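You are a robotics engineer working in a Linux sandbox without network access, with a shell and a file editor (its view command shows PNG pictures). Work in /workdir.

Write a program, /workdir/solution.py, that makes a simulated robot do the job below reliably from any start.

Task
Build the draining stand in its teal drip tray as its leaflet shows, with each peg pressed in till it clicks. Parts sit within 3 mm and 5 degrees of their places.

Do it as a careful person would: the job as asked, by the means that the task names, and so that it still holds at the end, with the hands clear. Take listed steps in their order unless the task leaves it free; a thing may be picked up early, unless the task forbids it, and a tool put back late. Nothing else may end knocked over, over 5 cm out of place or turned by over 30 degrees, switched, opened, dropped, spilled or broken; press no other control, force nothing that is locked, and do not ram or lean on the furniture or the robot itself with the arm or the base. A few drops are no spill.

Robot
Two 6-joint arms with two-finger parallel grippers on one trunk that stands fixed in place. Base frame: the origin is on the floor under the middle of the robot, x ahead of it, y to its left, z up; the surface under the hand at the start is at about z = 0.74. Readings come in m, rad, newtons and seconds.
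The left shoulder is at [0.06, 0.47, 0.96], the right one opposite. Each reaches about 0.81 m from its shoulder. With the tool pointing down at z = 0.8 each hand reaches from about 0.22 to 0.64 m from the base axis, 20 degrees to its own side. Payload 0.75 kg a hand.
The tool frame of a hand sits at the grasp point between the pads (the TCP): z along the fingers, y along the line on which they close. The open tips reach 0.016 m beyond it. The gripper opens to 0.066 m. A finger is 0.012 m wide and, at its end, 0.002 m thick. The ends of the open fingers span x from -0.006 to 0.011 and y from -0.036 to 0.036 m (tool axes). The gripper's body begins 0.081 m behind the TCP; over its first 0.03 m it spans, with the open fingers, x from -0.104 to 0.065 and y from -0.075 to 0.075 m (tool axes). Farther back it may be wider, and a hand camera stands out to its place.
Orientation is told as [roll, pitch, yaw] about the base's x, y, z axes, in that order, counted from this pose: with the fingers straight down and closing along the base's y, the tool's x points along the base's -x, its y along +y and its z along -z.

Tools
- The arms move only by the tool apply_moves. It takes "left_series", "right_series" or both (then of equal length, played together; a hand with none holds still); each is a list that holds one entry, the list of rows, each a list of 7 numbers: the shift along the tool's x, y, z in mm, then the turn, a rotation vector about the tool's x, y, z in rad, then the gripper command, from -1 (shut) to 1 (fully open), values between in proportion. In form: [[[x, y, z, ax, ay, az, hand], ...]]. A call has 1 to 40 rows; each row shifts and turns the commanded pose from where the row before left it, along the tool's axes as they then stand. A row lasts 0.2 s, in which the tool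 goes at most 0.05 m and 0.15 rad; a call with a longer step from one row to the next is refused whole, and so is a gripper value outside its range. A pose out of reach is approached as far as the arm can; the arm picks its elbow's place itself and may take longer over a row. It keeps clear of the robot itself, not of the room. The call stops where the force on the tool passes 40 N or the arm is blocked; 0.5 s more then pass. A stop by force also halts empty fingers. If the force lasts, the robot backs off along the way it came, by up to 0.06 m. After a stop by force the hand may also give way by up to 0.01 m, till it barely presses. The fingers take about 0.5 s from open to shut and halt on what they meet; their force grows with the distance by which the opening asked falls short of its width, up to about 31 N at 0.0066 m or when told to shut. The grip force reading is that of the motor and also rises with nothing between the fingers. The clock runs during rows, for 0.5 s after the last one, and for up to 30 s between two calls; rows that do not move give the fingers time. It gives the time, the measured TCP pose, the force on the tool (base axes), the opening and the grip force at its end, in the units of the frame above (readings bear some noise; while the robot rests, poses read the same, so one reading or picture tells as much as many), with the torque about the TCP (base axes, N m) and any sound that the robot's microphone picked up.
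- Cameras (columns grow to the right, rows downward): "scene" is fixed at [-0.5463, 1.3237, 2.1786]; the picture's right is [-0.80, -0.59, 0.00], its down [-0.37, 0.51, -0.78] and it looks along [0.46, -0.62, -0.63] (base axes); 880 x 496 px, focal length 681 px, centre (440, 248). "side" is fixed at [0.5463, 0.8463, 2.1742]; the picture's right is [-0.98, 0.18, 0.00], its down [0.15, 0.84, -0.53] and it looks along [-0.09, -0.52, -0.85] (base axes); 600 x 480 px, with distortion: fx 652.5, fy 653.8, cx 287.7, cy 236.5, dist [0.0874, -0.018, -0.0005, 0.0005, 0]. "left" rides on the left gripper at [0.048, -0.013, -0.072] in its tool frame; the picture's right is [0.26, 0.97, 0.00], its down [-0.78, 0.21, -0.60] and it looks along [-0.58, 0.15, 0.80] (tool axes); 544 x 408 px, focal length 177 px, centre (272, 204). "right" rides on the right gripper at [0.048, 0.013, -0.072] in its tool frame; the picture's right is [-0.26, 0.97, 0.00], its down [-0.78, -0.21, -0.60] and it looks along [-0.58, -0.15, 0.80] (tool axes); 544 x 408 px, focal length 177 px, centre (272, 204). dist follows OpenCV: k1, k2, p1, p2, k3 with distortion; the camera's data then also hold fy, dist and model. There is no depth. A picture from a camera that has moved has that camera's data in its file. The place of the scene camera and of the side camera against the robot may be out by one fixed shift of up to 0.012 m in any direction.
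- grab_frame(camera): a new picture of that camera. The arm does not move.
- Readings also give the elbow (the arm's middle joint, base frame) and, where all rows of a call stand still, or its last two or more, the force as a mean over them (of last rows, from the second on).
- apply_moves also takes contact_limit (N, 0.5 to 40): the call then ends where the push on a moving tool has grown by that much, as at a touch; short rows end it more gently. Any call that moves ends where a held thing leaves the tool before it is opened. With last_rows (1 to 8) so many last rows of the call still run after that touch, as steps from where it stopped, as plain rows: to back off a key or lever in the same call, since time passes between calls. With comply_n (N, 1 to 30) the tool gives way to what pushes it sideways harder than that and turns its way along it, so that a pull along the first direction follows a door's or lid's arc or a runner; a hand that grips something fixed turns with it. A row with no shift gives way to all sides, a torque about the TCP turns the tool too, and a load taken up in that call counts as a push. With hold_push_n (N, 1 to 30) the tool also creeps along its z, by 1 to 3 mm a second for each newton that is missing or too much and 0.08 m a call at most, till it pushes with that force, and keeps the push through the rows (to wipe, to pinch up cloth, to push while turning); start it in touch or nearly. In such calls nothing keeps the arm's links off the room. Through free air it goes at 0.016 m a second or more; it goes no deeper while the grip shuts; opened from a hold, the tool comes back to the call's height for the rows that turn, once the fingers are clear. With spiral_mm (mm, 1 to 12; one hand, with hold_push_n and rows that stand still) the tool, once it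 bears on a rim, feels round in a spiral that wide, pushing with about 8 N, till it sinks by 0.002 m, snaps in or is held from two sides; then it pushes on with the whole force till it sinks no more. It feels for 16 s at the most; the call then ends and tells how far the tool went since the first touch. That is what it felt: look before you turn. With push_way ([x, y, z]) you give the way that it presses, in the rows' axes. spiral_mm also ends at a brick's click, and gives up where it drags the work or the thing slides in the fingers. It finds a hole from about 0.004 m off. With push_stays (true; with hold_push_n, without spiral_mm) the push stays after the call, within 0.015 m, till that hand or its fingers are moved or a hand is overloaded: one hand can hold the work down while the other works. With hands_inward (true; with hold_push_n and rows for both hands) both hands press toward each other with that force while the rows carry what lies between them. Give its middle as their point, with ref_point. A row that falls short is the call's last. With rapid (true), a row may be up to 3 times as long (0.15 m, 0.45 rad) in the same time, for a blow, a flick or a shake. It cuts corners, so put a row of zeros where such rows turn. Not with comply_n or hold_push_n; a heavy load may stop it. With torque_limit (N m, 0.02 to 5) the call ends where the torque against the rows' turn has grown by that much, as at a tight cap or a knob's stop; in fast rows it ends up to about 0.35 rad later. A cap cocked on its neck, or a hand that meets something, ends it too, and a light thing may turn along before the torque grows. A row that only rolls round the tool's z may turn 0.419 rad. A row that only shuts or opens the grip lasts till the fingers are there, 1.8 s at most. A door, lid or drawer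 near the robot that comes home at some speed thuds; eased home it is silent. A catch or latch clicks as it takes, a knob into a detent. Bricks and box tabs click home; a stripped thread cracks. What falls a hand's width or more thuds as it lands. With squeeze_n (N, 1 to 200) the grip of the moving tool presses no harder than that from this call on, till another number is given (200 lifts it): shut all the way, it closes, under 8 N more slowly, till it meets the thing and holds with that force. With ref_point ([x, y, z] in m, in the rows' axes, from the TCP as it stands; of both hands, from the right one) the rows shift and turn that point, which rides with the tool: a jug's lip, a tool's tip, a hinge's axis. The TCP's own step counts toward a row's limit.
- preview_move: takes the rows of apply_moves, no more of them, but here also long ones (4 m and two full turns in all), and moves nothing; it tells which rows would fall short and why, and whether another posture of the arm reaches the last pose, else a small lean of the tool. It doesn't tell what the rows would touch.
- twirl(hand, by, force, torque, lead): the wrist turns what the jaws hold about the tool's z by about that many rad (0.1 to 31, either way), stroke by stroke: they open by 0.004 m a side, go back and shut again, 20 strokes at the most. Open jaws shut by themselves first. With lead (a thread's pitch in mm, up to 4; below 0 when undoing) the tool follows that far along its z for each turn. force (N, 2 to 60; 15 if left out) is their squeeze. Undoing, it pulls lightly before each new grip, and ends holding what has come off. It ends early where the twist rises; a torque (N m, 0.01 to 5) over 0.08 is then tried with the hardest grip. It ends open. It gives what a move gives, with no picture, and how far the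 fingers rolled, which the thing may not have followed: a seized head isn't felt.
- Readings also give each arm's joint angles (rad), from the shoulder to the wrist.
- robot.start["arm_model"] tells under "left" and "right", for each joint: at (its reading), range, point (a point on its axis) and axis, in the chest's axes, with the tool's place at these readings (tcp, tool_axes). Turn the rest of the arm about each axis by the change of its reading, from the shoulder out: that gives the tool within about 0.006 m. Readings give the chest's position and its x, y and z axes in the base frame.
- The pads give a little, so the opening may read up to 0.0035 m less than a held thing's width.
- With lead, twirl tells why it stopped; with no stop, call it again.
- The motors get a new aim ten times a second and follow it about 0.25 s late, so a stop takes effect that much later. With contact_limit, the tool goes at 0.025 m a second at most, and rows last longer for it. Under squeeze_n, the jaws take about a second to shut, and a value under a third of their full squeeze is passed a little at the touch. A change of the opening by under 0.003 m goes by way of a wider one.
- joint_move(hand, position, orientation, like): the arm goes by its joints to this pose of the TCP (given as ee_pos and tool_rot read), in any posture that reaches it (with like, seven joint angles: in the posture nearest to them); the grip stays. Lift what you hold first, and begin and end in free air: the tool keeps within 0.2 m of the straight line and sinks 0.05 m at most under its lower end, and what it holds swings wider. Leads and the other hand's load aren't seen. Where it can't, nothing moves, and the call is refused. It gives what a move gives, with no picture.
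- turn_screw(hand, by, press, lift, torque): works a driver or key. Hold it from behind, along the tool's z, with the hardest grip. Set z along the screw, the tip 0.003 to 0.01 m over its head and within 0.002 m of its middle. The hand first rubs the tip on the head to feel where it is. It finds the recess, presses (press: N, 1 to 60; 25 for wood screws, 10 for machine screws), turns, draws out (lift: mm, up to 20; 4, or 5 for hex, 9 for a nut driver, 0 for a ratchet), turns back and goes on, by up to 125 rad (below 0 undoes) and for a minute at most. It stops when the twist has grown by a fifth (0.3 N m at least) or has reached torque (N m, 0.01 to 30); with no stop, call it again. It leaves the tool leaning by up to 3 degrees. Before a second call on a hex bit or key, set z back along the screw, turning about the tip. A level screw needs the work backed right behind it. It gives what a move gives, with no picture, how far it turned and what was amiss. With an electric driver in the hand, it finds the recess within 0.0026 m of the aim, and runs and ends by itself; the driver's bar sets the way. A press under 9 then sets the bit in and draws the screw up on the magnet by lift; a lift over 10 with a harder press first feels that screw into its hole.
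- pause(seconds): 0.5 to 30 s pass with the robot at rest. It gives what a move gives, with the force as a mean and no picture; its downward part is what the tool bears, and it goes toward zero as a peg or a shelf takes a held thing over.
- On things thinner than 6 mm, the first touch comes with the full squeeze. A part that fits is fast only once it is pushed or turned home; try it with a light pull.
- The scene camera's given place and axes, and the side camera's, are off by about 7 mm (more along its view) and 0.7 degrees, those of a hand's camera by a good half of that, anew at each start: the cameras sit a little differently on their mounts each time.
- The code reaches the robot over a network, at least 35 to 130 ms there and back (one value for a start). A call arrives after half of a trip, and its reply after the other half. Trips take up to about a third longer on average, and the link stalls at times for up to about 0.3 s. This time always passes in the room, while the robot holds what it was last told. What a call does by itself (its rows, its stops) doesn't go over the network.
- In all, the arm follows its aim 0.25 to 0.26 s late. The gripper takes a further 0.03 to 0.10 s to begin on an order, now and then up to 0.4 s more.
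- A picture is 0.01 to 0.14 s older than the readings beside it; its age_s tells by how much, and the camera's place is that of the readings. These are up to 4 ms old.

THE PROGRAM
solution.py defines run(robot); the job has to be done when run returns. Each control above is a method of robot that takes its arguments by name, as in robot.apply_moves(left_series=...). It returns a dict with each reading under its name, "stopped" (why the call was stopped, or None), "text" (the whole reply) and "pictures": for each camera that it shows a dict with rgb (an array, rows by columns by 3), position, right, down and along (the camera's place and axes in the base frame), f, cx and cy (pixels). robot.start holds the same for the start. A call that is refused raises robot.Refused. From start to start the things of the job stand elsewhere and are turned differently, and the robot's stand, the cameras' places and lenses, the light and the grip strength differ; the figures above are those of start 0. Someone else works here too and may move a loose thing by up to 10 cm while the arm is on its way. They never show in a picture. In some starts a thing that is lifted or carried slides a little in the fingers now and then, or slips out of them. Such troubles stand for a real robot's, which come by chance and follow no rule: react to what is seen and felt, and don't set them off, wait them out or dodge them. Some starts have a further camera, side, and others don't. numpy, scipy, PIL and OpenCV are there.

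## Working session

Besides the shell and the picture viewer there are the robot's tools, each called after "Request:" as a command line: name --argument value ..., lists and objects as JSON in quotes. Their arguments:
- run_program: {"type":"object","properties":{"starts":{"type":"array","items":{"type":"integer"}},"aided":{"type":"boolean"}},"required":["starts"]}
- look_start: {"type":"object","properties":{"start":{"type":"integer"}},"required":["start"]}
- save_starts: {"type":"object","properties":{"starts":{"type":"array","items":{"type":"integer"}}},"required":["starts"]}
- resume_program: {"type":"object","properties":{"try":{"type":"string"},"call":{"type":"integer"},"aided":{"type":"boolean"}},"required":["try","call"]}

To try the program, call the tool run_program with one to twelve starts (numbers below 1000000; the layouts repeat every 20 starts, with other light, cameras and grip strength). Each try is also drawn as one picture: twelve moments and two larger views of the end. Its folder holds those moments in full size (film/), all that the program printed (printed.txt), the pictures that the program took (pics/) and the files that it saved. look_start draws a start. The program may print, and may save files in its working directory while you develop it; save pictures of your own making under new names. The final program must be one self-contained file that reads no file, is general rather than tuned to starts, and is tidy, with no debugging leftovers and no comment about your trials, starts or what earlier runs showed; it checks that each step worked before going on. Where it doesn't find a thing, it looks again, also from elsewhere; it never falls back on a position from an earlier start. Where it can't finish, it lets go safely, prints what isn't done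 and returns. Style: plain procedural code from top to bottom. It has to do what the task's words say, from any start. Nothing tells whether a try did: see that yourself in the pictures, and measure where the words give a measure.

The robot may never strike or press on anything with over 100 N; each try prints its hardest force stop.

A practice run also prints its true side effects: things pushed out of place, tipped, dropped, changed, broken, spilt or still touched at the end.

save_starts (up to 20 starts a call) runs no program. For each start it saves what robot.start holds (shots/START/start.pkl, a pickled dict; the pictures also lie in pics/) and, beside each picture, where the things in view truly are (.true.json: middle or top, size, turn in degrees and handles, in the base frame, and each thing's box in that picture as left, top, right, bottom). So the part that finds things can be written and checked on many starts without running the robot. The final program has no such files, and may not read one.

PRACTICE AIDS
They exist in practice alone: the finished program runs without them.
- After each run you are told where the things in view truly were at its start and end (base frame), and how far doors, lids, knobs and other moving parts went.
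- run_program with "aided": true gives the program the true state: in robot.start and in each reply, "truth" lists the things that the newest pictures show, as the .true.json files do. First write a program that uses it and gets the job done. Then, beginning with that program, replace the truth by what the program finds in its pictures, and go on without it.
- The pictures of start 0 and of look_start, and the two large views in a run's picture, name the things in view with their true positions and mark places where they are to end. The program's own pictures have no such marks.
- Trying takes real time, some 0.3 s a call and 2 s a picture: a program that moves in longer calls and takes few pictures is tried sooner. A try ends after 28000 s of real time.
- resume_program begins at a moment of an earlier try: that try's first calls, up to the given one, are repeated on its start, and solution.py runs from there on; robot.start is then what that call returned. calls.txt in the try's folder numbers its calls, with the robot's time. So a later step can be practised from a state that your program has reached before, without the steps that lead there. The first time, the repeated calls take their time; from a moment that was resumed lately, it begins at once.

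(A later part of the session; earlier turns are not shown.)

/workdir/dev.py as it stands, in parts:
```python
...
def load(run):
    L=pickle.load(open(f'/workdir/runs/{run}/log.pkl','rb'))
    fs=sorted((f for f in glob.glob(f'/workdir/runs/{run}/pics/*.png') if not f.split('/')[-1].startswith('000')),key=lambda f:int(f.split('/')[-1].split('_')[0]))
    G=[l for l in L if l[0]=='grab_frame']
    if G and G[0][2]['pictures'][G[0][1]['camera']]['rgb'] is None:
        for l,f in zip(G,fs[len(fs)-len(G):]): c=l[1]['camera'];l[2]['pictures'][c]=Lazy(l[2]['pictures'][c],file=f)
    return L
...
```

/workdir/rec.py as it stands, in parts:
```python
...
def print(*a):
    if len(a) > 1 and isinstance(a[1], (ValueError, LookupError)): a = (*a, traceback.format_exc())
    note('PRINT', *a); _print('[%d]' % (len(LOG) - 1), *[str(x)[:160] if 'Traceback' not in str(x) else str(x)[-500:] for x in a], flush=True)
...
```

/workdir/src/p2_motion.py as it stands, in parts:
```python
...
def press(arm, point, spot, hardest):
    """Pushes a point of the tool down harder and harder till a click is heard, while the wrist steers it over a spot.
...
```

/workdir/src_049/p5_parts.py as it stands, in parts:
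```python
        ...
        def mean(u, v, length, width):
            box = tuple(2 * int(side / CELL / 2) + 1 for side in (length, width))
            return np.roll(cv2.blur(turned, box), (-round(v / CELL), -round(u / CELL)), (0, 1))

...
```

```bash
cd /workdir; ls; wc -l src/*
```

```text
an2.py
an3.py
an4.py
an5.py
an6.py
an7.py
ba.py
base.py
build.sh
chk.py
cl.py
dev.py
e1.py
e10.py
e11.py
e12.py
e13.py
e14.py
e15.py
e2.py
e3.py
e4.py
e5.py
e6.py
e7.py
e8.py
e9.py
ed.py
exp1.py
exp2.py
exp3.py
exp4.py
exp5.py
exp6.py
exp_drop.py
exp_push.py
fake.py
final.py
jm.py
jm2.py
jm3.py
kfit.py
lint.py
lst.py
m1.txt
m2.txt
m_dbg.py
mock.py
mon.txt
mont.py
o1.txt
o2.txt
ortho.py
pics
plot.py
raw.py
rec.py
resume.py
runs
sfm.py
sh.py
shots
solution.py
solution_043.py
solution_046.py
solution_047.py
solution_049.py
src
src_046
src_047
src_049
src_ctx10
src_ctx11
src_ctx6
src_ctx7
src_ctx8
src_ctx9
src_old
start0
t1.py
t10.py
t11.py
t12.py
t13.py
t14.py
t15.py
t16.py
t17.py
t18.py
t19.py
t2.py
t20.py
t3.py
t30.py
t31.py
t32.py
t33.py
t34.py
t35.py
t36.py
t37.py
t38.py
t39.py
t4.py
t40.py
t41.py
t42.py
t43.py
t44.py
t45.py
t46.py
t47.py
t48.py
t49.py
t5.py
t50.py
t51.py
t52.py
t53.py
t54.py
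t55.py
t56.py
t57.py
t58.py
t59.py
t6.py
t60.py
t61.py
t62.py
t63.py
t64.py
t65.py
t66.py
t67.py
t68.py
t69.py
t7.py
t70.py
t71.py
t72.py
t73.py
t74.py
t75.py
t76.py
t77.py
t78.py
t79.py
t8.py
t9.py
v
   229 src/p1_geometry.py
   336 src/p2_motion.py
   332 src/p3_vision.py
    86 src/p4_finding.py
   241 src/p5_parts.py
    94 src/p65_stand.py
   111 src/p6_looking.py
   235 src/p7_grips.py
   372 src/p8_handling.py
   250 src/p9_job.py
  2286 total
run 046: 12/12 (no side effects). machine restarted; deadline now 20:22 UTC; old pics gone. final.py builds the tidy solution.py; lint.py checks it
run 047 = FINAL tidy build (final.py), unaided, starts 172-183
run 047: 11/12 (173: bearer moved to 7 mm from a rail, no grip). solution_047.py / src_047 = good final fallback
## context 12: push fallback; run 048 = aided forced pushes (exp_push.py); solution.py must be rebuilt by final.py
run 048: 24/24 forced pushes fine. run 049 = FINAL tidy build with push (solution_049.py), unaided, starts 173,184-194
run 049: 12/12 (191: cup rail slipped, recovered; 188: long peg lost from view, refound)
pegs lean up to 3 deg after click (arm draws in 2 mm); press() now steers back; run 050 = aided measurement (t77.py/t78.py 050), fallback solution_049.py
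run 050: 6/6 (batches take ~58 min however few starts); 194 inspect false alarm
```

```bash
cd /workdir; diff -ru src_049 src; cat src/p9*
```

```text
diff -ru src_049/p2_motion.py src/p2_motion.py
--- src_049/p2_motion.py	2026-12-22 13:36:52.179387511 +0000
+++ src/p2_motion.py	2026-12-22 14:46:33.536254068 +0000
@@ -135,6 +135,7 @@
 
 RISE = 0.05  # the straight way to a grip and back from it
 STRIDE = 0.003  # how far a part is lowered between two readings
+DRAW_IN = 0.001  # how far the hand is drawn toward its shoulder as it presses
 SCATTER = np.array([0.0012, 0.0025, 0.005, 0.003, 0.004, 0.003])  # how far each joint lands off by chance
 
 
@@ -301,23 +302,25 @@
     J = jacobian(arm, posture, point)
     sag, band = lag(arm, posture)
     per_newton = -J[2] / STIFFNESS * (1, 1, 1, 0.5, 0.5, 0.5)
+    wrist, beyond = steering(J)[:, :2], spot + DRAW_IN * spin(2, posture[0])[:, 0]
     for force in range(7, hardest + 1, 3):
         now = carry(tool_pose(arm), point)
         note('  press', force, (now - spot) * 1000, 'F', bearing(arm), WORLD['click'])
         height = (now - spot)[2]
         if WORLD['click'] or size((now - spot)[:2]) > 0.012 or height < -0.005 or force > 13 and height > IN_HOLE:
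             break
-        steered += 0.6 * steering(J)[:, :2] @ np.clip((spot - now)[:2], -0.003, 0.003)
+        steered += 0.6 * wrist @ np.clip((beyond - now)[:2], -0.003, 0.003)
         sunk = np.linalg.solve(J, (0, 0, (now - start)[2], 0, 0, 0))
         aim = posture + sunk + sag + band * (np.arange(6) == 1) + force * per_newton + steered
         play(arm, np.vstack([(arm['aim'] + aim) / 2, np.tile(aim, (3, 1))]))
-    height = (carry(tool_pose(arm), point) - spot)[2]
-    ease_off(arm)
-    return height
+    now = carry(tool_pose(arm), point)
+    ease_off(arm, wrist @ np.clip((beyond - now)[:2], -0.003, 0.003))
+    return (now - spot)[2]
 
 
-def ease_off(arm):
-    play(arm, np.tile(arm['q'] + lag(arm, arm['q'])[0], (3, 1)))
+def ease_off(arm, step=0.0):
+    """Takes the push off the motors, with a small step of the joints if one is given."""
+    play(arm, np.tile(arm['q'] + step + lag(arm, arm['q'])[0], (3, 1)))
 
 
 def back_off(arm):


# ---------------------------------------------------------------- finding things, and finding them again

def look_over(points, count):
    """Pictures of the points, taken by the nearer arms from above all that may stand on the table."""
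    views = []
    for arm in ARMS.values():
        near = points[size(points - arm['shoulder']) < size(points - partner(arm)['shoulder']) + 0.1]
        if len(near) > 0.3 * len(points):
            park(partner(arm))
            views += survey(arm, near, max(3, round(count * len(near) / len(points))), 0.925)
    if not views:
        raise Trouble('no hand can get a view')
    return views


def around(thing, reach):
    x, y, _ = middle(thing)
    return table_points((max(x - reach, 0.22), min(x + reach, 0.72)), (max(y - reach, -0.52), min(y + reach, 0.6)))


def find_tray_again():
    """Looks anew for the tray, and at what lies in and around it."""
    tray = WORLD['tray']
    views = look_over(around(tray, 0.2), 5)
    fits = []
    for guess in filter(None, (dict(tray), spot_tray(views))):
        set_tray(nearest_like(tray, guess['pose']))
        fits.append(fit(tray, views, PUSHED, (12, 8, 4, 2, 2), WORLD['things'], seated_bars()))
    set_tray(max(fits, key=lambda found: found['met'])['pose'])
    see_stand(views)
    tray['doubted'] = False
    locate(views)


def miss_bars(views):
    """Takes as lost the loose bars that are not where the nearer pictures should show them."""
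    for bar in things_but(*placed().values(), *(arm['load'] for arm in ARMS.values())):
        if bar['kind'] in BARS:
            near = [view for view in views if size(view['pose'][:3, 3] - middle(bar)) < 0.33]
            found = fit_resting(bar, best_views(bar, near, 5), things_but(bar))
            note('REVIEW', bar['kind'], middle(bar) * 1000, found['met'], found['marks'])
            if found['marks'] > 100 and found['met'] < 0.5:
                lose(bar)


def locate(views):
    """Finds in the pictures what is lost: pegs that stand in the holder or in a hole, and parts that lie about."""
    def wanted():
        return [part['kind'] for part in WORLD['lost']]

    def take(found):
        for each in found:
            alike = [part for part in WORLD['lost'] if part['kind'] == each['kind']]
            part = min(alike, key=lambda part: size(middle(part) - middle(each)) if 'pose' in part else 9)
            part.update(pose=each['pose'], sunk=each.get('sunk'))
            WORLD['lost'] = [other for other in WORLD['lost'] if other is not part]
            WORLD['things'].append(part)
            note('FOUND', part['kind'], middle(part) * 1000, 'met', each['met'], 'merit', merit(each), 'up', part['pose'][2, :3] * 10)
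            if part['sunk'] and hole_under(part) is not None:
                settle(part, hole_under(part))

    miss_bars(views)
    if any(kind in PEGS for kind in wanted()):
        holes = [shifted(slot_pose(slot), 0.003 * UP) for kind in set(wanted()) & set(PEGS) for slot in free_slots(kind)
                 if SLOTS[slot]['on'][0] in placed()]
        take(find_standing_pegs(views, wanted(), WORLD['things'], holes))
    if wanted():
        take(find_lying(views, wanted(), WORLD['things']))


def number_pegs():
    """Numbers the pegs row by row toward the long ones, and notes where their holder stands."""
    pegs = [thing for thing in WORLD['things'] if thing['kind'] in PEGS]
    feet = np.array([peg['pose'][:2, 3] for peg in pegs])
    centre = feet.mean(0)
    along = np.linalg.svd(feet - centre)[2][0]
    along *= np.sign(sum((foot - centre) @ along for foot, peg in zip(feet, pegs) if peg['kind'] == 'long peg'))
    order = np.argsort((feet - centre) @ (along + 0.4 * along[::-1] * (1, -1)))
    for number, i in enumerate(order):
        pegs[i]['number'] = number
    WORLD['things'].append(dict(kind='holder', pose=flat_pose(*centre, TABLE, np.arctan2(along[1], along[0]))))


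def find_lost():
    """Looks for what is lost round where it was last and, if that has failed, all over the table."""
    part = WORLD['lost'][0]
    near = 'pose' in part and WORLD['streak'] % 3 != 2
    points = around(part, 0.2) if near else table_points((0.22, 0.72), (-0.52, 0.6))
    views = look_over(points, 7 if near else 16)
    if near and size(middle(part) - middle(WORLD['tray'])) < 0.2:
        see_stand(views)
    locate(views)
    if any(other is part for other in WORLD['lost']):
        raise Trouble('the %s is not found' % part['kind'])


def find_load(arm):
    """Looks at the held part anew and, if that has failed, with the tray behind it."""
    arm['hold'] = squared(arm['load'], arm['hold'])
    views = survey(arm, around(WORLD['tray'], 0.05), 1, 0.93) if WORLD['streak'] > 1 else []
    see_load(arm, views[0] if views else look(arm))


def get_ready():
    """Finds the tray, measures the arms on it and looks over the table."""
    robot, platform = WORLD['robot'], dict(kind='platform', pose=pose((0, 0, TABLE)))
    unseen = [dict(kind='unseen back', pose=pose((0.62, 0, TABLE), spin(1, 0.3))),
              dict(kind='unseen side', pose=platform['pose'])]
    WORLD['things'] = [platform, *unseen]
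    tray = spot_tray([make_view(robot.grab_frame(camera=name)['pictures'][name]) for name in robot.start['pictures']])
    tray = tray or spot_tray(look_over(table_points((0.22, 0.72), (-0.4, 0.4)), 6))
    if tray is None:
        raise Trouble('the tray is not found')
    unseen[0]['pose'][0, 3] = corners(tray)[:, 0].max() + 0.04
    WORLD['things'].append(tray)
    views = calibrate(tray)
    if tray['pose'][:3, 1] @ (tray['pose'][:3, 3] - ARMS['right']['shoulder']) < 0:
        tray['pose'] = tray['pose'] @ pose(turn=spin(2, np.pi))
    views += survey(ARMS['right'], table_points((0.24, 0.68), (-0.48, -0.05)), 6, 0.9)
    park(ARMS['right'])
    views += survey(ARMS['left'], table_points((0.22, 0.70), (-0.1, 0.58)), 10)
    WORLD.update(tray=tray, things=[platform, tray, find_leaflet(views) or unseen[0]],
                 lost=[dict(kind=slot['kind'], tried=[]) for slot in SLOTS])
    locate(views)


# ---------------------------------------------------------------- the job

MOST_STEPS = 150
MOST_SETBACKS = 14


def next_step():
    """Does whatever is due next, going by what is known of the table."""
    if 'tray' not in WORLD:
        return get_ready()
    kind = SLOTS[unfinished()[0]]['kind']
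    loaded = [arm for arm in ARMS.values() if arm['load']]
    unchecked = [part for part in placed().values() if part.get('unchecked')]
    unpressed = [part for slot, part in placed().items() if slot in unfinished()]
    if WORLD['tray'].get('doubted'):
        find_tray_again()
    elif loaded and WORLD['streak'] > 3:
        put_down(loaded[0])
    elif loaded:
        if WORLD['streak']:
            find_load(loaded[0])
        arm, slot = bring(loaded[0], targets_for(loaded[0]['load']))
        (place_peg if SLOTS[slot]['kind'] in PEGS else place_bar)(arm, slot)
    elif WORLD['lost']:
        find_lost()
    elif not any(thing['kind'] == 'holder' for thing in WORLD['things']):
        number_pegs()
    elif unchecked:
        check_bar(unchecked[0], look_over(around(unchecked[0], 0.1), 3))
    elif unpressed:
        press_home(unpressed[0])
    else:
        parts = [thing for thing in WORLD['things'] if thing['kind'] == kind and 'slot' not in thing]
        if kind in PEGS:
            parts = [sorted(parts, key=lambda peg: peg['number'])[WORLD['setbacks'] // 3 % len(parts)]]
        plan = plan_pick(parts)
        if plan:
            pick(*plan)
        else:
            push(*plan_push(parts))


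def recover():
    """Brings both hands to a safe state after a step has failed. A peg that may stick in a hole is left there."""
    feel_loads()
    for arm in ARMS.values():
        if arm['load'] and arm['load']['kind'] in PEGS and hole_under(arm['load']) is not None:
            arm['load']['clicked'] = WORLD['click']
            release(arm, hole_under(arm['load']))
        elif not arm['load'] and arm['opening'] > 0.005:
            set_grip(arm, (arm['grip'] + 1) * WIDEST / 2)
    for arm in sorted(ARMS.values(), key=lambda arm: arm['load'] is not None):
        back_off(arm)


def put_down(arm):
    """Sets the held part down where it was first picked up or, failing that, straight below."""
    part = arm['load']
    over_home = attempt(bring, arm, {'home': part['home']})
    for arm in ARMS.values():
        if arm['load']:
            tools = shifted(tool_pose(arm), np.arange(0, 0.3, 0.005)[:, None] * -UP)
            clear = np.cumprod(clearance(arm, joints_for(arm, tools)) > 0.005)
            glide(arm, tools[max(clear.sum() - 1, 0)])
            goal = nearest_like(part, part['home']) if over_home else shifted(part['pose'], -0.06 * UP)
            lower(arm, goal, arm['hold'], (0.002, 0.002, 0))
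            let_go(arm)
            back_off(arm)
            lose(part)


def attempt(step, *arguments):
    """Tells whether a step went through; if not, prints why."""
    try:
        step(*arguments)
        return True
    except (Trouble, WORLD['robot'].Refused, ValueError, LookupError) as trouble:
        print('Setback:', trouble)
        return False


def inspect():
    """Looks at the stand from a few places and checks that every part is in its place."""
    views = look_over(around(WORLD['tray'], 0.12), 4)
    tray = see_stand(views)
    for slot, part in placed().items():
        found = fit_resting(part, views, things_but(part))
        note('FINAL', slot, misfit(found, tray @ SLOTS[slot]['seat']) * 1000)
        if found['met'] < 0.4 or misfit(found, tray @ SLOTS[slot]['seat']) > 0.005:
            raise Trouble('a %s is not seen in its place' % part['kind'])


def run(robot):
    """Does step after step till the stand is built, or till many setbacks have come with no part gained."""
    WORLD.clear()
    WORLD.update(robot=robot, chance=np.random.default_rng(1), things=[], lost=[], click=False, setbacks=0, streak=0)
    ARMS.update({hand: new_arm(robot.start, hand) for hand in HANDS})
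    work()


def work():
    for _ in range(MOST_STEPS):
        left = len(unfinished())
        if left == 0 or WORLD['setbacks'] > MOST_SETBACKS:
            break
        if attempt(next_step):
            WORLD.update(streak=0, setbacks=0 if len(unfinished()) < left else WORLD['setbacks'])
        else:
            WORLD.update(streak=WORLD['streak'] + 1, setbacks=WORLD['setbacks'] + 1)
            if not attempt(recover):
                attempt(recover)
    for arm in ARMS.values():
        if arm['load']:
            attempt(put_down, arm)
    if unfinished():
        print('Not done:', ', '.join(SLOTS[slot]['kind'] for slot in unfinished()))
    elif attempt(inspect) or attempt(inspect):
        print('The stand is built, and every peg has clicked.')
    else:
        print('Every part is set in and every peg has clicked, but not all are seen in their places.')
    for arm in ARMS.values():
        attempt(park, arm)
```

```bash
cd /workdir; cat src/p65*; sed -n 285,336p src/p2*; cat t77.py; echo ------; cat t78.py; echo -----; cat t79.py; grep -n "def misfit" -A12 src/*
```

```text
# ---------------------------------------------------------------- the stand

def stand_slots():
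    """The places in the leaflet's order, each with its pose in the tray's axes and the slots that it rests on."""
    slots = [dict(kind='bearer', seat=flat_pose(x, 0, TRAY_FLOOR + 0.014, np.pi / 2), on=()) for x in POCKETS]
    slots += [dict(kind=kind, seat=pose((0, y, TRAY_FLOOR + 0.026)), on=(0, 1))
              for kind, y in zip(('plate rail', 'plate rail', 'cup rail'), LANES)]
    for kind, rail in (('long peg', 4), ('short peg', 3), ('short peg', 2)):
        slots += [dict(kind=kind, seat=shifted(slots[rail]['seat'], (x, 0, 0.0122 - TENON)), on=(rail,), hole=hole)
                  for hole, x in enumerate(BARS[slots[rail]['kind']]['holes'])]
    return slots


SLOTS = stand_slots()
# Heights above a part's seat: where it first meets its slot, and where a peg counts as down, in, or on the rim.
ENTRY = {'bearer': 0.008, 'plate rail': 0.015, 'cup rail': 0.015, 'long peg': TENON, 'short peg': TENON}
AT_BOTTOM = 0.0025
IN_HOLE = 0.0075
ON_RIM = 0.011


def placed():
    return {thing['slot']: thing for thing in WORLD['things'] if 'slot' in thing}


def seated_bars():
    return [part for part in placed().values() if part['kind'] in BARS and not part.get('unchecked')]


def unfinished():
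    """The slots that are empty, or hold a bar not yet seen seated or a peg that has not clicked."""
    done = [part['slot'] for part in seated_bars() + [part for part in placed().values() if part.get('clicked')]]
    return [slot for slot in range(len(SLOTS)) if slot not in done]


def free_slots(kind):
    return [slot for slot in range(len(SLOTS)) if SLOTS[slot]['kind'] == kind and slot not in placed()]


def slot_pose(slot):
    return WORLD['tray']['pose'] @ SLOTS[slot]['seat']


def set_tray(T):
    WORLD['tray']['pose'] = flat_pose(*T[:2, 3], TABLE, heading(T))
    for part in placed().values():
        part['pose'] = WORLD['tray']['pose'] @ part['seat']


def settle(part, slot):
    """Records that a part sits in a slot and from now on moves with the tray."""
    if part['kind'] in PEGS:
        level = np.clip((part['pose'] - slot_pose(slot))[2, 3], 0, 0.006)
        tip = slot_pose(slot)[:3, 3] + level * UP
        part.update(sunk='hole', pose=slot_pose(slot) if part.get('clicked') else pose(tip, part['pose'][:3, :3]))
    part.update(slot=slot, seat=inverse(WORLD['tray']['pose']) @ part['pose'])


def nearest_like(part, target):
    ways = target @ like_turns(part['kind'], 360)
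    return ways[np.argmax(np.einsum('kij,ij->k', ways[:, :3, :3], part['pose'][:3, :3]))]


def misfit(part, target):
    """How far the part's corners are from where they belong, at most."""
    return size(corners(part) - corners(dict(part, pose=nearest_like(part, target)))).max()


def hole_under(peg):
    """The free slot in whose hole the peg's tip stands, if any."""
    for slot in free_slots(peg['kind']):
        off = carry(inverse(slot_pose(slot)), peg['pose'][:3, 3])
        if size(off[:2]) < 0.005 and abs(off[2]) < IN_HOLE and peg['pose'][2, 2] > 0.95:
            return slot
    return None


def hole_cost(peg, slot):
    """How unlikely the peg is to click in this hole. The pegs fit a rail's holes in the order in which they
    stand in the holder, counted from either end of the rail; holes that gave no click are put back."""
    rail, = SLOTS[slot]['on']
    last = len(BARS[SLOTS[rail]['kind']]['holes']) - 1
    pairs = [(other['number'] % 4, SLOTS[at]['hole']) for at, other in [*placed().items(), (slot, peg)]
             if SLOTS[at]['on'] == (rail,)]
    in_order = all(number == hole for number, hole in pairs) or all(number == last - hole for number, hole in pairs)
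    return peg['tried'].count(slot) + 1.5 * (not in_order) + 0.3 * (rail != (3, 2, 4)[peg['number'] // 4 % 3])


def targets_for(part):
    """The poses of the slots that the part may go to next."""
    costs = {slot: hole_cost(part, slot) if part['kind'] in PEGS else 0 for slot in free_slots(part['kind'])}
    return {slot: slot_pose(slot) for slot, cost in costs.items() if cost == min(costs.values())}
        wrist, down, band = steering(J), np.linalg.solve(J, (0, 0, -STRIDE, 0, 0, 0)), lag(arm, arm['q'])[1]
        if aim is None:
            aim = arm['aim'] + band * np.clip(down / 0.002, -1, 1) * (np.arange(6) < 3)
        step = down + 0.6 * wrist @ np.clip(way[[0, 1, 5]], (-0.003, -0.003, -0.02), (0.003, 0.003, 0.02))
        phases = 2 * np.pi * (rows / (7.0, 5.3, 9.1) + WORLD['chance'].uniform(size=3))
        swings = np.sin(phases) * fade * swing @ (wrist @ spin(2, heading(goal))).T
        lead = band * np.clip(np.gradient(swings, axis=0) / 0.003, -1, 1) * (rows < len(rows))
        play(arm, aim + step * np.minimum(rows / (len(rows) - 2), 1) + swings + lead)
        aim = arm['aim']
        shortfall = max(0, 0.8 * shortfall + STRIDE - (now - tool_pose(arm) @ point)[2, 3])
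    return -way[2]


def press(arm, point, spot, hardest):
    """Pushes a point of the tool down harder and harder till a click is heard, while the wrist steers it over a spot.
    What does not give way is pushed only lightly. Tells how high above the spot the point has ended."""
    posture, start, steered = arm['q'].copy(), carry(tool_pose(arm), point), np.zeros(6)
    J = jacobian(arm, posture, point)
    sag, band = lag(arm, posture)
    per_newton = -J[2] / STIFFNESS * (1, 1, 1, 0.5, 0.5, 0.5)
    wrist, beyond = steering(J)[:, :2], spot + DRAW_IN * spin(2, posture[0])[:, 0]
    for force in range(7, hardest + 1, 3):
        now = carry(tool_pose(arm), point)
        note('  press', force, (now - spot) * 1000, 'F', bearing(arm), WORLD['click'])
        height = (now - spot)[2]
        if WORLD['click'] or size((now - spot)[:2]) > 0.012 or height < -0.005 or force > 13 and height > IN_HOLE:
            break
        steered += 0.6 * wrist @ np.clip((beyond - now)[:2], -0.003, 0.003)
        sunk = np.linalg.solve(J, (0, 0, (now - start)[2], 0, 0, 0))
        aim = posture + sunk + sag + band * (np.arange(6) == 1) + force * per_newton + steered
        play(arm, np.vstack([(arm['aim'] + aim) / 2, np.tile(aim, (3, 1))]))
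    now = carry(tool_pose(arm), point)
    ease_off(arm, wrist @ np.clip((beyond - now)[:2], -0.003, 0.003))
    return (now - spot)[2]


def ease_off(arm, step=0.0):
    """Takes the push off the motors, with a small step of the joints if one is given."""
    play(arm, np.tile(arm['q'] + step + lag(arm, arm['q'])[0], (3, 1)))


def back_off(arm):
    """Takes the hand out of close quarters by the clearest of a few straight ways."""
    tool, ways = tool_pose(arm), []
    inward = unit((arm['shoulder'] - tool[:3, 3]) * (1, 1, 0))
    for way in (UP, -tool[:3, 2], unit(UP - tool[:3, 2]), unit(2 * UP + inward), inward):
        path = joints_for(arm, shifted(tool, np.linspace(0, RISE, 11)[:, None] * way))
        if room(path).min() > min(-0.1, room(path[0]) - 0.02) and np.abs(np.diff(path, axis=0)).max() < 0.3:
            gaps = clearance(arm, path)
            ways.append((gaps.mean() + 4 * gaps[1:].min() + 0.004 * (way is UP), path))
    if ways and clearance(arm, arm['q'][None])[0] < 0.015:
        move(arm, max(ways, key=lambda way: way[0])[1], 0.008)
from dev import *
import re
np.set_printoptions(precision=2,suppress=True,linewidth=220)
rows=[]
for d in sorted(sum((glob.glob(f'runs/{r}_*') for r in sys.argv[1:]),[])):
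    try: L=pickle.load(open(d+'/log.pkl','rb'))
    except Exception: continue
    N=[(int(n[1:n.index(']')]),n) for n in open(d+'/notes.txt').read().split('\n') if re.match(r'\[\d+\] ',n)]
    for i,l in enumerate(L):
        if l[2].get('heard')!='snap': continue
        h='left' if 'left_series' in l[1] else 'right';state_at(L,i+1);arm=ARMS[h]
        if not arm['load']: continue
        W=spin(2,arm['q'][0])[:2,:2];num=arm['load']['number'];g=carry(inverse(arm['hold']),PAD)[2]*UP;row=[];hole=arm['load']['pose'][:3,3]
        j=max(k for k in range(i) if L[k][0]=='grab_frame');pn=[n for k,n in N if k==j and ' press 7 ' in n]
        if not pn: continue
        o0=np.array(pn[0].split('[')[2].split(']')[0].split(),float)[:2];p0=None
        op=next(k for k in range(i,len(L)) if L[k][0]=='apply_moves' and L[k][1][h+'_series'][0][0][6]>-0.9)
        for k in (j,i,op-1,op+1):
            state_at(L,min(k,op-1)+1);a=ARMS[h];pp=carry(tool_pose(a)@a['hold'],g)[:2]*1000
            if p0 is None: p0=pp
            read=(pp-p0+o0)@W
            t=L[k][2]['truth'];pegs=[x for x in t if 'peg' in x['name']];rails=[x for x in t if 'rail' in x['name']]
            pg=min(pegs,key=lambda x:size((x['centre']-hole)[:2]));p=np.array(pg['centre'])
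            r=min(rails,key=lambda r:abs(((p-r['centre'])@spin(2,np.radians(r['yaw'])))[1]));R=spin(2,np.radians(r['yaw']));u=(p-r['centre'])@R
            u[0]-=min(BARS[r['name']]['holes'],key=lambda x:abs(x-u[0]));off=(R@u)[:2]@W*1000
            row+=[*read,*off,pg['tilt']]
        rows.append((d[5:],i,num,np.array(row),tool_pose(a)[:2,2]@W*57.3,op-i))
pickle.dump(rows,open('v/tilt.pkl','wb'))
A=np.array([r[3] for r in rows if r[2]<8]).reshape(-1,4,5)
print(len(A),'columns: read rad, tan, true rad, tan (middle), tilt; rows: before press, click, before opening, released');print(A.mean(0));print(A.std(0))
for k in range(4): print([float(round(np.corrcoef(A[:,k,c],A[:,k,c+2])[0,1],2)) for c in (0,1)],[np.polyfit(A[:,k,c],A[:,k,c+2],1).round(2).tolist() for c in (0,1)],round(np.corrcoef(size(A[:,k,:2]),A[:,k,4])[0,1],2),np.bincount(A[:,k,4].astype(int)))
Z=np.array([r[4] for r in rows if r[2]<8])
for k in (0,2):
  for c in (0,1):
    X=np.c_[np.ones(len(A)),A[:,k,c],Z[:,c]/20];w=np.linalg.lstsq(X,A[:,k,c+2],rcond=None)[0];print(k,c,'const, read, lean/20',w,'rest',np.std(X@w-A[:,k,c+2]).round(2))
for r in rows:
    if r[3][14]>=4: print(r[0],r[1],r[2],r[3].round(1),r[4].round())
A=np.array([r[3] for r in rows if r[2]>=8]).reshape(-1,4,5);print('long',[np.bincount(A[:,k,4].astype(int)) for k in range(4)],A.mean(0)[2])
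------
from dev import *
import re
np.set_printoptions(precision=1,suppress=True,linewidth=220)
SB=np.array([(-105,0),(105,0),(0,-62),(0,0),(0,62)]);SP=np.array([(x,y) for y in(-62,0) for x in(-66,-22,22,66)]+[(-50,62),(50,62)])
sh=np.array([0.06,-0.47]);ALL=[];END=[]
def offs(t):
    tr=[x for x in t if 'tray' in x['name']];bars=[x for x in t if 'rail' in x['name'] or 'bearer' in x['name']]
    if not tr or len(bars)<5: return None
    c=np.array(tr[0]['centre'][:2]);R=spin(2,np.radians(tr[0]['yaw']))[:2,:2];R=R*np.sign((np.array(bars[4]['centre'][:2])-c)@R[:,1])
    W=spin(2,np.arctan2(*(c-sh)[::-1]))[:2,:2]
    B=(np.array([x['centre'][:2] for x in bars])-c)@R*1000;ob=B-SB[size(B[:,None]-SB).argmin(1)]
    P=(np.array([x['centre'][:2] for x in t if 'peg' in x['name']]).reshape(-1,2)-c)@R*1000;op=P-SP[size(P[:,None]-SP).argmin(1)]
    return ob@R.T@W,op@R.T@W,ob
for d in sorted(sum((glob.glob(f'runs/{r}_*') for r in sys.argv[1:]),[])):
    try: L=pickle.load(open(d+'/log.pkl','rb'))
    except Exception: continue
    snaps=[i for i,l in enumerate(L) if l[2].get('heard')=='snap']
    if len(snaps)!=10: continue
    def at(i):
        for k in range(i,0,-1):
            o='truth' in L[k][2] and offs(L[k][2]['truth'])
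            if o: return o
    S=[at(snaps[0]-14)]+[at(s+3) for s in snaps];ALL.append([np.r_[o[0][:2].mean(0),o[0][2:].mean(0)] for o in S])
    t=max([l[2]['truth'] for l in L[-10:] if 'truth' in l[2]],key=len);o=offs(t);END.append(o)
    print(d[5:],'rails before',ALL[-1][0][2:],'end',ALL[-1][-1][2:],'bearers(tray axes)',o[2][:2].ravel(),'worst bar %.1f peg %.1f'%(size(o[0]).max(),size(o[1]).max()),'tilts',[x['tilt'] for x in t if 'peg' in x['name']])
print('bearers rad tan, rails rad tan, by click');print(np.mean(ALL,0).T);print(np.std(ALL,0).T)
print('worst peg',np.sort([size(o[1]).max() for o in END]))
-----
from dev import *
import re
np.set_printoptions(precision=1,suppress=True,linewidth=220)
rows=[]
for d in sorted(sum((glob.glob(f'runs/{r}_*') for r in sys.argv[1:]),[])):
    try: L=pickle.load(open(d+'/log.pkl','rb'))
    except Exception: continue
    N=[(int(n[1:n.index(']')]),n) for n in open(d+'/notes.txt').read().split('\n') if re.match(r'\[\d+\] ',n)]
    for j,n in N:
        if ' press 7 ' not in n: continue
        h='left' if 'left_series' in L[j+1][1] else 'right';state_at(L,j+1);a=ARMS[h]
        if not a['load']: continue
        pt=carry(a['hold'],carry(inverse(a['hold']),PAD)[2]*UP);q0=a['q'].copy();J=jacobian(a,q0,pt);W=spin(2,q0[0])[:2,:2];lean=tool_pose(a)[:2,2]@W*57.3;S=[];num=a['load']['number']
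        for k in range(j,j+9):
            m=[x for c,x in N if c==k and ' press ' in x]
            state_at(L,k+1);b=ARMS[h]
            if not b['load']: break
            if m: o=np.array(m[0].split('[')[2].split(']')[0].split(),float);ref=carry(tool_pose(b),pt)*1000-o
            o=carry(tool_pose(b),pt)*1000-ref
            S.append(dict(off=np.r_[o[:2]@W,o[2]],dq=(b['q']-q0)*1000,lagq=(b['aim']-b['q']-lag(b,b['q'])[0])*1000,F=np.r_[b['force'][:2]@W,b['force'][2]],click=WORLD['click']))
            if not m: break
        rows.append(dict(run=d[5:],call=j,num=num,lean=lean,J=J,W=W,S=S,q=q0))
pickle.dump(rows,open('v/press.pkl','wb'));print(len(rows))
src/p65_stand.py:66:def misfit(part, target):
src/p65_stand.py-67-    """How far the part's corners are from where they belong, at most."""
src/p65_stand.py-68-    return size(corners(part) - corners(dict(part, pose=nearest_like(part, target)))).max()
src/p65_stand.py-69-
src/p65_stand.py-70-
src/p65_stand.py-71-def hole_under(peg):
src/p65_stand.py-72-    """The free slot in whose hole the peg's tip stands, if any."""
src/p65_stand.py-73-    for slot in free_slots(peg['kind']):
src/p65_stand.py-74-        off = carry(inverse(slot_pose(slot)), peg['pose'][:3, 3])
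src/p65_stand.py-75-        if size(off[:2]) < 0.005 and abs(off[2]) < IN_HOLE and peg['pose'][2, 2] > 0.95:
src/p65_stand.py-76-            return slot
src/p65_stand.py-77-    return None
src/p65_stand.py-78-
```

```bash
cd /workdir; grep -n "def place_peg" -B2 -A110 src/p8* | cut -c1-190
```

```text
309-
310-
311:def place_peg(arm, slot):
312-    """Sets the held peg into a hole and presses it, anew if it lands on the rim. It is let go if it clicks or sticks
313-    halfway, and drawn out again if it has dropped to the bottom without a click."""
314-    peg, target = arm['load'], align(arm, slot)
315-    for swing in SWINGS:
316-        WORLD['click'] = False
317-        land(arm, slot, target, swing)
318-        ease_off(arm)
319-        level, target = sighted_level(arm, slot)
320-        if level < ON_RIM and not WORLD['click']:
321-            gripped = carry(inverse(arm['hold']), PAD)[2] * UP
322-            felt = press(arm, carry(arm['hold'], gripped), carry(target, gripped), 19 if level > AT_BOTTOM else 13)
323-            if not WORLD['click']:
324-                level, target = sighted_level(arm, slot)
325-                level = max(level, felt)
326-        note('PEG', peg['number'], 'slot', slot, 'level', level * 1000, 'click', WORLD['click'])
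327-        if WORLD['click'] or AT_BOTTOM < level < IN_HOLE:
328-            peg['clicked'] = WORLD['click']
329-            return release(arm, slot)
330-        if level <= AT_BOTTOM:
331-            peg['tried'].append(slot)
332-            if draw_out(arm, slot):
333-                glide(arm, shifted(tool_pose(arm), RISE * UP))
334-            return
335-        glide(arm, shifted(tool_pose(arm), max(0.02 + (target - peg['pose'])[2, 3], 0.008) * UP))
336-    raise Trouble('the %s does not go into its hole' % peg['kind'])
337-
338-
339-def press_home(peg):
340-    """Presses with the fingertips on the head of a peg that stands in a hole. One that lies at the bottom without
341-    a click, or has withstood three presses, is left to be picked up again."""
342-    slot, length, ways = peg['slot'], PEGS[peg['kind']], []
343-    for arm in ARMS.values():
344-        costs, tools = rate_rest(arm, dict(peg, pose=slot_pose(slot)), PRESSES[peg['kind']], things_but(peg))
345-        costs += 0.3 * np.abs(joints_for(arm, tools) - arm['q']).sum(1)
346-        ways.append((costs.min(), arm, tools[costs.argmin()]))
347-    cost, arm, tool = min(ways, key=lambda way: way[0])
348-    if not np.isfinite(cost):
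349-        raise Trouble('no hand can press on the ' + peg['kind'])
350-    park(partner(arm))
351-    set_grip(arm, 0.03)
352-    travel(arm, joints_for(arm, shifted(tool, 0.025 * UP)))
353-    view, tip = look(arm), fingertip(tool)
354-    home = carry(see_slot(slot, view), length * UP)
355-    see_part(peg, [view])
356-    head = pose((*carry(peg['pose'], length * UP)[:2], home[2]), tool[:3, :3])
357-    set_grip(arm, NEARLY_SHUT)
358-    glide(arm, shifted(head, 0.012 * UP) @ inverse(tip))
359-    WORLD['click'] = False
360-    level = lower(arm, head, tip, (0, 0, 0))
361-    peg['presses'] = peg.get('presses', 0) + 1
362-    hardest = min(19 + 6 * peg['presses'], 34) if level > AT_BOTTOM else 19
363-    after = press(arm, tip[:3, 3], home, hardest)
364-    note('PRESSED', peg['number'], 'slot', slot, 'level', level * 1000, after * 1000, 'click', WORLD['click'])
365-    peg['clicked'] = WORLD['click']
366-    settle(peg, slot)
367-    if not peg['clicked'] and after < -AT_BOTTOM:
368-        lose(peg)
369-    elif not peg['clicked'] and (after < AT_BOTTOM or peg['presses'] % 3 == 0):
370-        peg['pose'][2, 3] = slot_pose(slot)[2, 3] + max(after, 0)
371-        peg['tried'].append(peg.pop('slot'))
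372-    glide(arm, shifted(tool_pose(arm), 0.03 * UP))
```

```bash
cd /workdir; grep -n "STIFFNESS" src/*; cat > t80.py <<'E'
import pickle,numpy as np
np.set_printoptions(precision=2,suppress=True,linewidth=200)
R=pickle.load(open('v/press.pkl','rb'));print(len(R))
K=np.array([43,265,227,10.4,37,10.4])
# first press step (7 N feed-forward): joint motion not explained by sinking, vs feed-forward
for step,F in ((1,7),(2,10),(3,13)):
    X=[];Y=[];O=[];Ln=[]
    for r in R:
        if len(r['S'])<=step: continue
        s=r['S'][step];J=r['J'];dz=s['off'][2]-r['S'][0]['off'][2]
        X.append(-J[2]/K*1000*F);Y.append(s['lagq']);O.append(s['off'][:2]-r['S'][0]['off'][:2]);Ln.append(np.r_[r['lean'],r['S'][0]['off'][:2]])
    X,Y,O,Ln=map(np.array,(X,Y,O,Ln))
    print('step',step,len(X))
    for j in range(1,6):
        w=np.polyfit(X[:,j],Y[:,j],1);print('  J%d'%(j+1),'ff mean %.1f sd %.1f'%(X[:,j].mean(),X[:,j].std()),'lag mean %.1f'%Y[:,j].mean(),'slope,const',w,'r %.2f'%np.corrcoef(X[:,j],Y[:,j])[0,1])
    for c in (0,1):
        A=np.c_[np.ones(len(X)),Ln[:,c]/20,Ln[:,2+c]];w=np.linalg.lstsq(A,O[:,c],rcond=None)[0];print('  drift',c,'const, lean/20, start off',w,'rest %.2f'%np.std(A@w-O[:,c]))
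E
python3 t80.py
```

```text
src/p1_geometry.py:129:STIFFNESS = np.array([43, 265, 227, 10.4, 37, 10.4])  # N m per radian
src/p2_motion.py:304:    per_newton = -J[2] / STIFFNESS * (1, 1, 1, 0.5, 0.5, 0.5)
564
step 1 564
  J2 ff mean 14.8 sd 1.5 lag mean 26.5 slope,const [ 1.03 11.2 ] r 0.35
  J3 ff mean 10.4 sd 1.1 lag mean 9.1 slope,const [0.79 0.93] r 0.23
  J4 ff mean 3.7 sd 25.2 lag mean 1.2 slope,const [0.31 0.1 ] r 0.92
  J5 ff mean 11.0 sd 6.0 lag mean 4.8 slope,const [ 0.55 -1.24] r 0.62
  J6 ff mean 0.1 sd 0.1 lag mean -0.0 slope,const [ 1.13 -0.09] r 0.06
  drift 0 const, lean/20, start off [-0.85 -0.01 -0.04] rest 0.72
  drift 1 const, lean/20, start off [-0.02 -0.33  0.06] rest 0.48
step 2 555
  J2 ff mean 21.2 sd 2.1 lag mean 32.9 slope,const [ 0.96 12.63] r 0.39
  J3 ff mean 14.8 sd 1.6 lag mean 13.5 slope,const [ 1.2 -4.3] r 0.37
  J4 ff mean 5.4 sd 36.3 lag mean 1.4 slope,const [0.25 0.07] r 0.91
  J5 ff mean 15.6 sd 8.6 lag mean 4.6 slope,const [ 0.53 -3.59] r 0.69
  J6 ff mean 0.1 sd 0.2 lag mean 0.1 slope,const [-0.28  0.09] r -0.02
  drift 0 const, lean/20, start off [-1.16  0.   -0.23] rest 0.85
  drift 1 const, lean/20, start off [-0.02 -0.65  0.02] rest 0.58
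step 3 548
  J2 ff mean 27.5 sd 2.7 lag mean 33.3 slope,const [-0.26 40.36] r -0.06
  J3 ff mean 19.2 sd 2.1 lag mean 15.0 slope,const [0.36 8.06] r 0.11
  J4 ff mean 7.1 sd 47.5 lag mean 1.2 slope,const [0.16 0.02] r 0.78
  J5 ff mean 20.1 sd 11.1 lag mean 4.8 slope,const [ 0.37 -2.6 ] r 0.58
  J6 ff mean 0.1 sd 0.3 lag mean -0.2 slope,const [ 0.43 -0.25] r 0.03
  drift 0 const, lean/20, start off [-1.55  0.24 -0.56] rest 0.77
  drift 1 const, lean/20, start off [-0.03 -1.03 -0.05] rest 0.70
```

```bash
cd /workdir; grep -n "^def " src/p1* | head -50; grep -n "def way_to\|def offset\|def gap_between\|def difference" -A8 src/*; grep -n "misfit" src/*; grep -n "def fit_resting" -A10 src/*; grep -n "def middle" -A5 src/*; grep -h FINAL runs/050_*/notes.txt | awk '{printf "%s:%.1f ", $3, $4} END {print ""}'
```

```text
58:def pose(position=(0, 0, 0), turn=np.eye(3)):
64:def spin(axis, angles):
73:def rotation(vector):
77:def rotation_vector(R):
81:def inverse(T):
86:def difference(A, B):
92:def moved(T, step):
97:def shifted(T, shift):
101:def carry(T, points):
106:def size(v):
110:def unit(v):
114:def heading(T):
118:def flat_pose(x, y, z, yaw):
132:def new_arm(start, hand):
151:def read_pose(reply, hand):
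155:def camera_pose(picture):
160:def lens_of(picture):
164:def colour_gains(picture):
173:def take_reading(arm, reply):
183:def chain(arm, q, errors=None):
198:def tool_pose(arm, q=None, errors=None):
202:def jacobian(arm, q, point=(0, 0, 0)):
208:def eye_in_tool(arm, errors=None):
212:def joints_for(arm, goal, errors=None):
227:def room(q):
src/p1_geometry.py:86:def difference(A, B):
src/p1_geometry.py-87-    """Shift and turn that lead from A to B, in A's axes."""
src/p1_geometry.py-88-    D = inverse(A) @ B
src/p1_geometry.py-89-    return np.concatenate([D[..., :3, 3], rotation_vector(D[..., :3, :3])], -1)
src/p1_geometry.py-90-
src/p1_geometry.py-91-
src/p1_geometry.py-92-def moved(T, step):
src/p1_geometry.py-93-    step = np.array(step, float)
src/p1_geometry.py-94-    return T @ pose(step[..., :3], rotation(step[..., 3:]))
src/p65_stand.py:66:def misfit(part, target):
src/p8_handling.py:269:    note('SEATED', slot, misfit(found, target) * 1000, difference(target, found['pose']) * 1000, found['met'], found['marks'])
src/p8_handling.py:274:    if misfit(bar, target) > 0.0045:
src/p9_job.py:216:        note('FINAL', slot, misfit(found, tray @ SLOTS[slot]['seat']) * 1000)
src/p9_job.py:217:        if found['met'] < 0.4 or misfit(found, tray @ SLOTS[slot]['seat']) > 0.005:
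src/p8_handling.py:45:def fit_resting(part, views, others):
src/p8_handling.py-46-    if part.get('sunk'):
src/p8_handling.py-47-        return fit_standing(part, views, others)
src/p8_handling.py-48-    centre = pose(carry(inverse(part['pose']), middle(part)))
src/p8_handling.py-49-    return fit(part, views, spread_about(centre, spread_of(part, AT_REST)), (6, 4, 2, 2), others)
src/p8_handling.py-50-
src/p8_handling.py-51-
src/p8_handling.py-52-def see_part(part, views):
src/p8_handling.py-53-    """Measures anew where a part is. One that is not seen is lost, unless a hand holds it; there it may have swung."""
src/p8_handling.py-54-    holders, others = [arm for arm in ARMS.values() if arm['load'] is part], things_but(part)
src/p8_handling.py-55-    poses = [part['pose']] + [tool_pose(arm) @ pose(PAD, spin(1, turn)) @ pose(-PAD) @ arm['hold']
src/p3_vision.py:87:def middle(thing):
src/p3_vision.py-88-    return carry(thing['pose'], np.mean(SHAPES[thing['kind']]['bounds'], 0))
src/p3_vision.py-89-
src/p3_vision.py-90-
src/p3_vision.py-91-def in_between(other, eye, thing):
src/p3_vision.py-92-    """Whether the other thing may hide some of the thing from the eye."""
6:2.5 5:0.6 14:0.9 7:0.7 12:2.3 8:0.7 10:0.6 13:0.9 11:2.4 9:0.7 4:0.6 2:1.0 3:0.5 0:1.8 1:1.7 5:1.3 6:0.8 12:1.1 14:0.6 10:1.1 8:0.9 11:4.6 7:2.5 13:0.5 9:0.6 3:0.5 2:0.5 0:1.2 1:0.7 4:0.8 14:1.2 11:2.8 12:1.1 9:0.8 13:0.7 10:1.8 7:1.2 8:1.3 5:1.6 6:2.0 0:1.8 1:1.8 4:1.8 3:0.9 2:1.4 5:0.9 6:0.8 7:0.8 9:1.4 10:1.4 12:1.4 13:1.8 8:1.5 11:5.2 5:1.2 6:0.9 7:1.8 9:1.3 10:1.0 12:0.7 13:0.6 8:0.7 11:5.0 6:1.7 5:1.3 14:2.5 9:1.6 7:1.6 13:1.8 11:3.5 12:1.5 10:1.6 8:1.6 0:1.5 1:0.9 2:2.1 3:1.6 4:1.1 6:2.5 5:1.4 14:1.4 9:1.7 7:2.1 11:3.0 13:1.3 12:2.0 10:2.2 8:2.2 0:2.7 1:1.2 4:1.7 2:1.9 3:1.9 
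```

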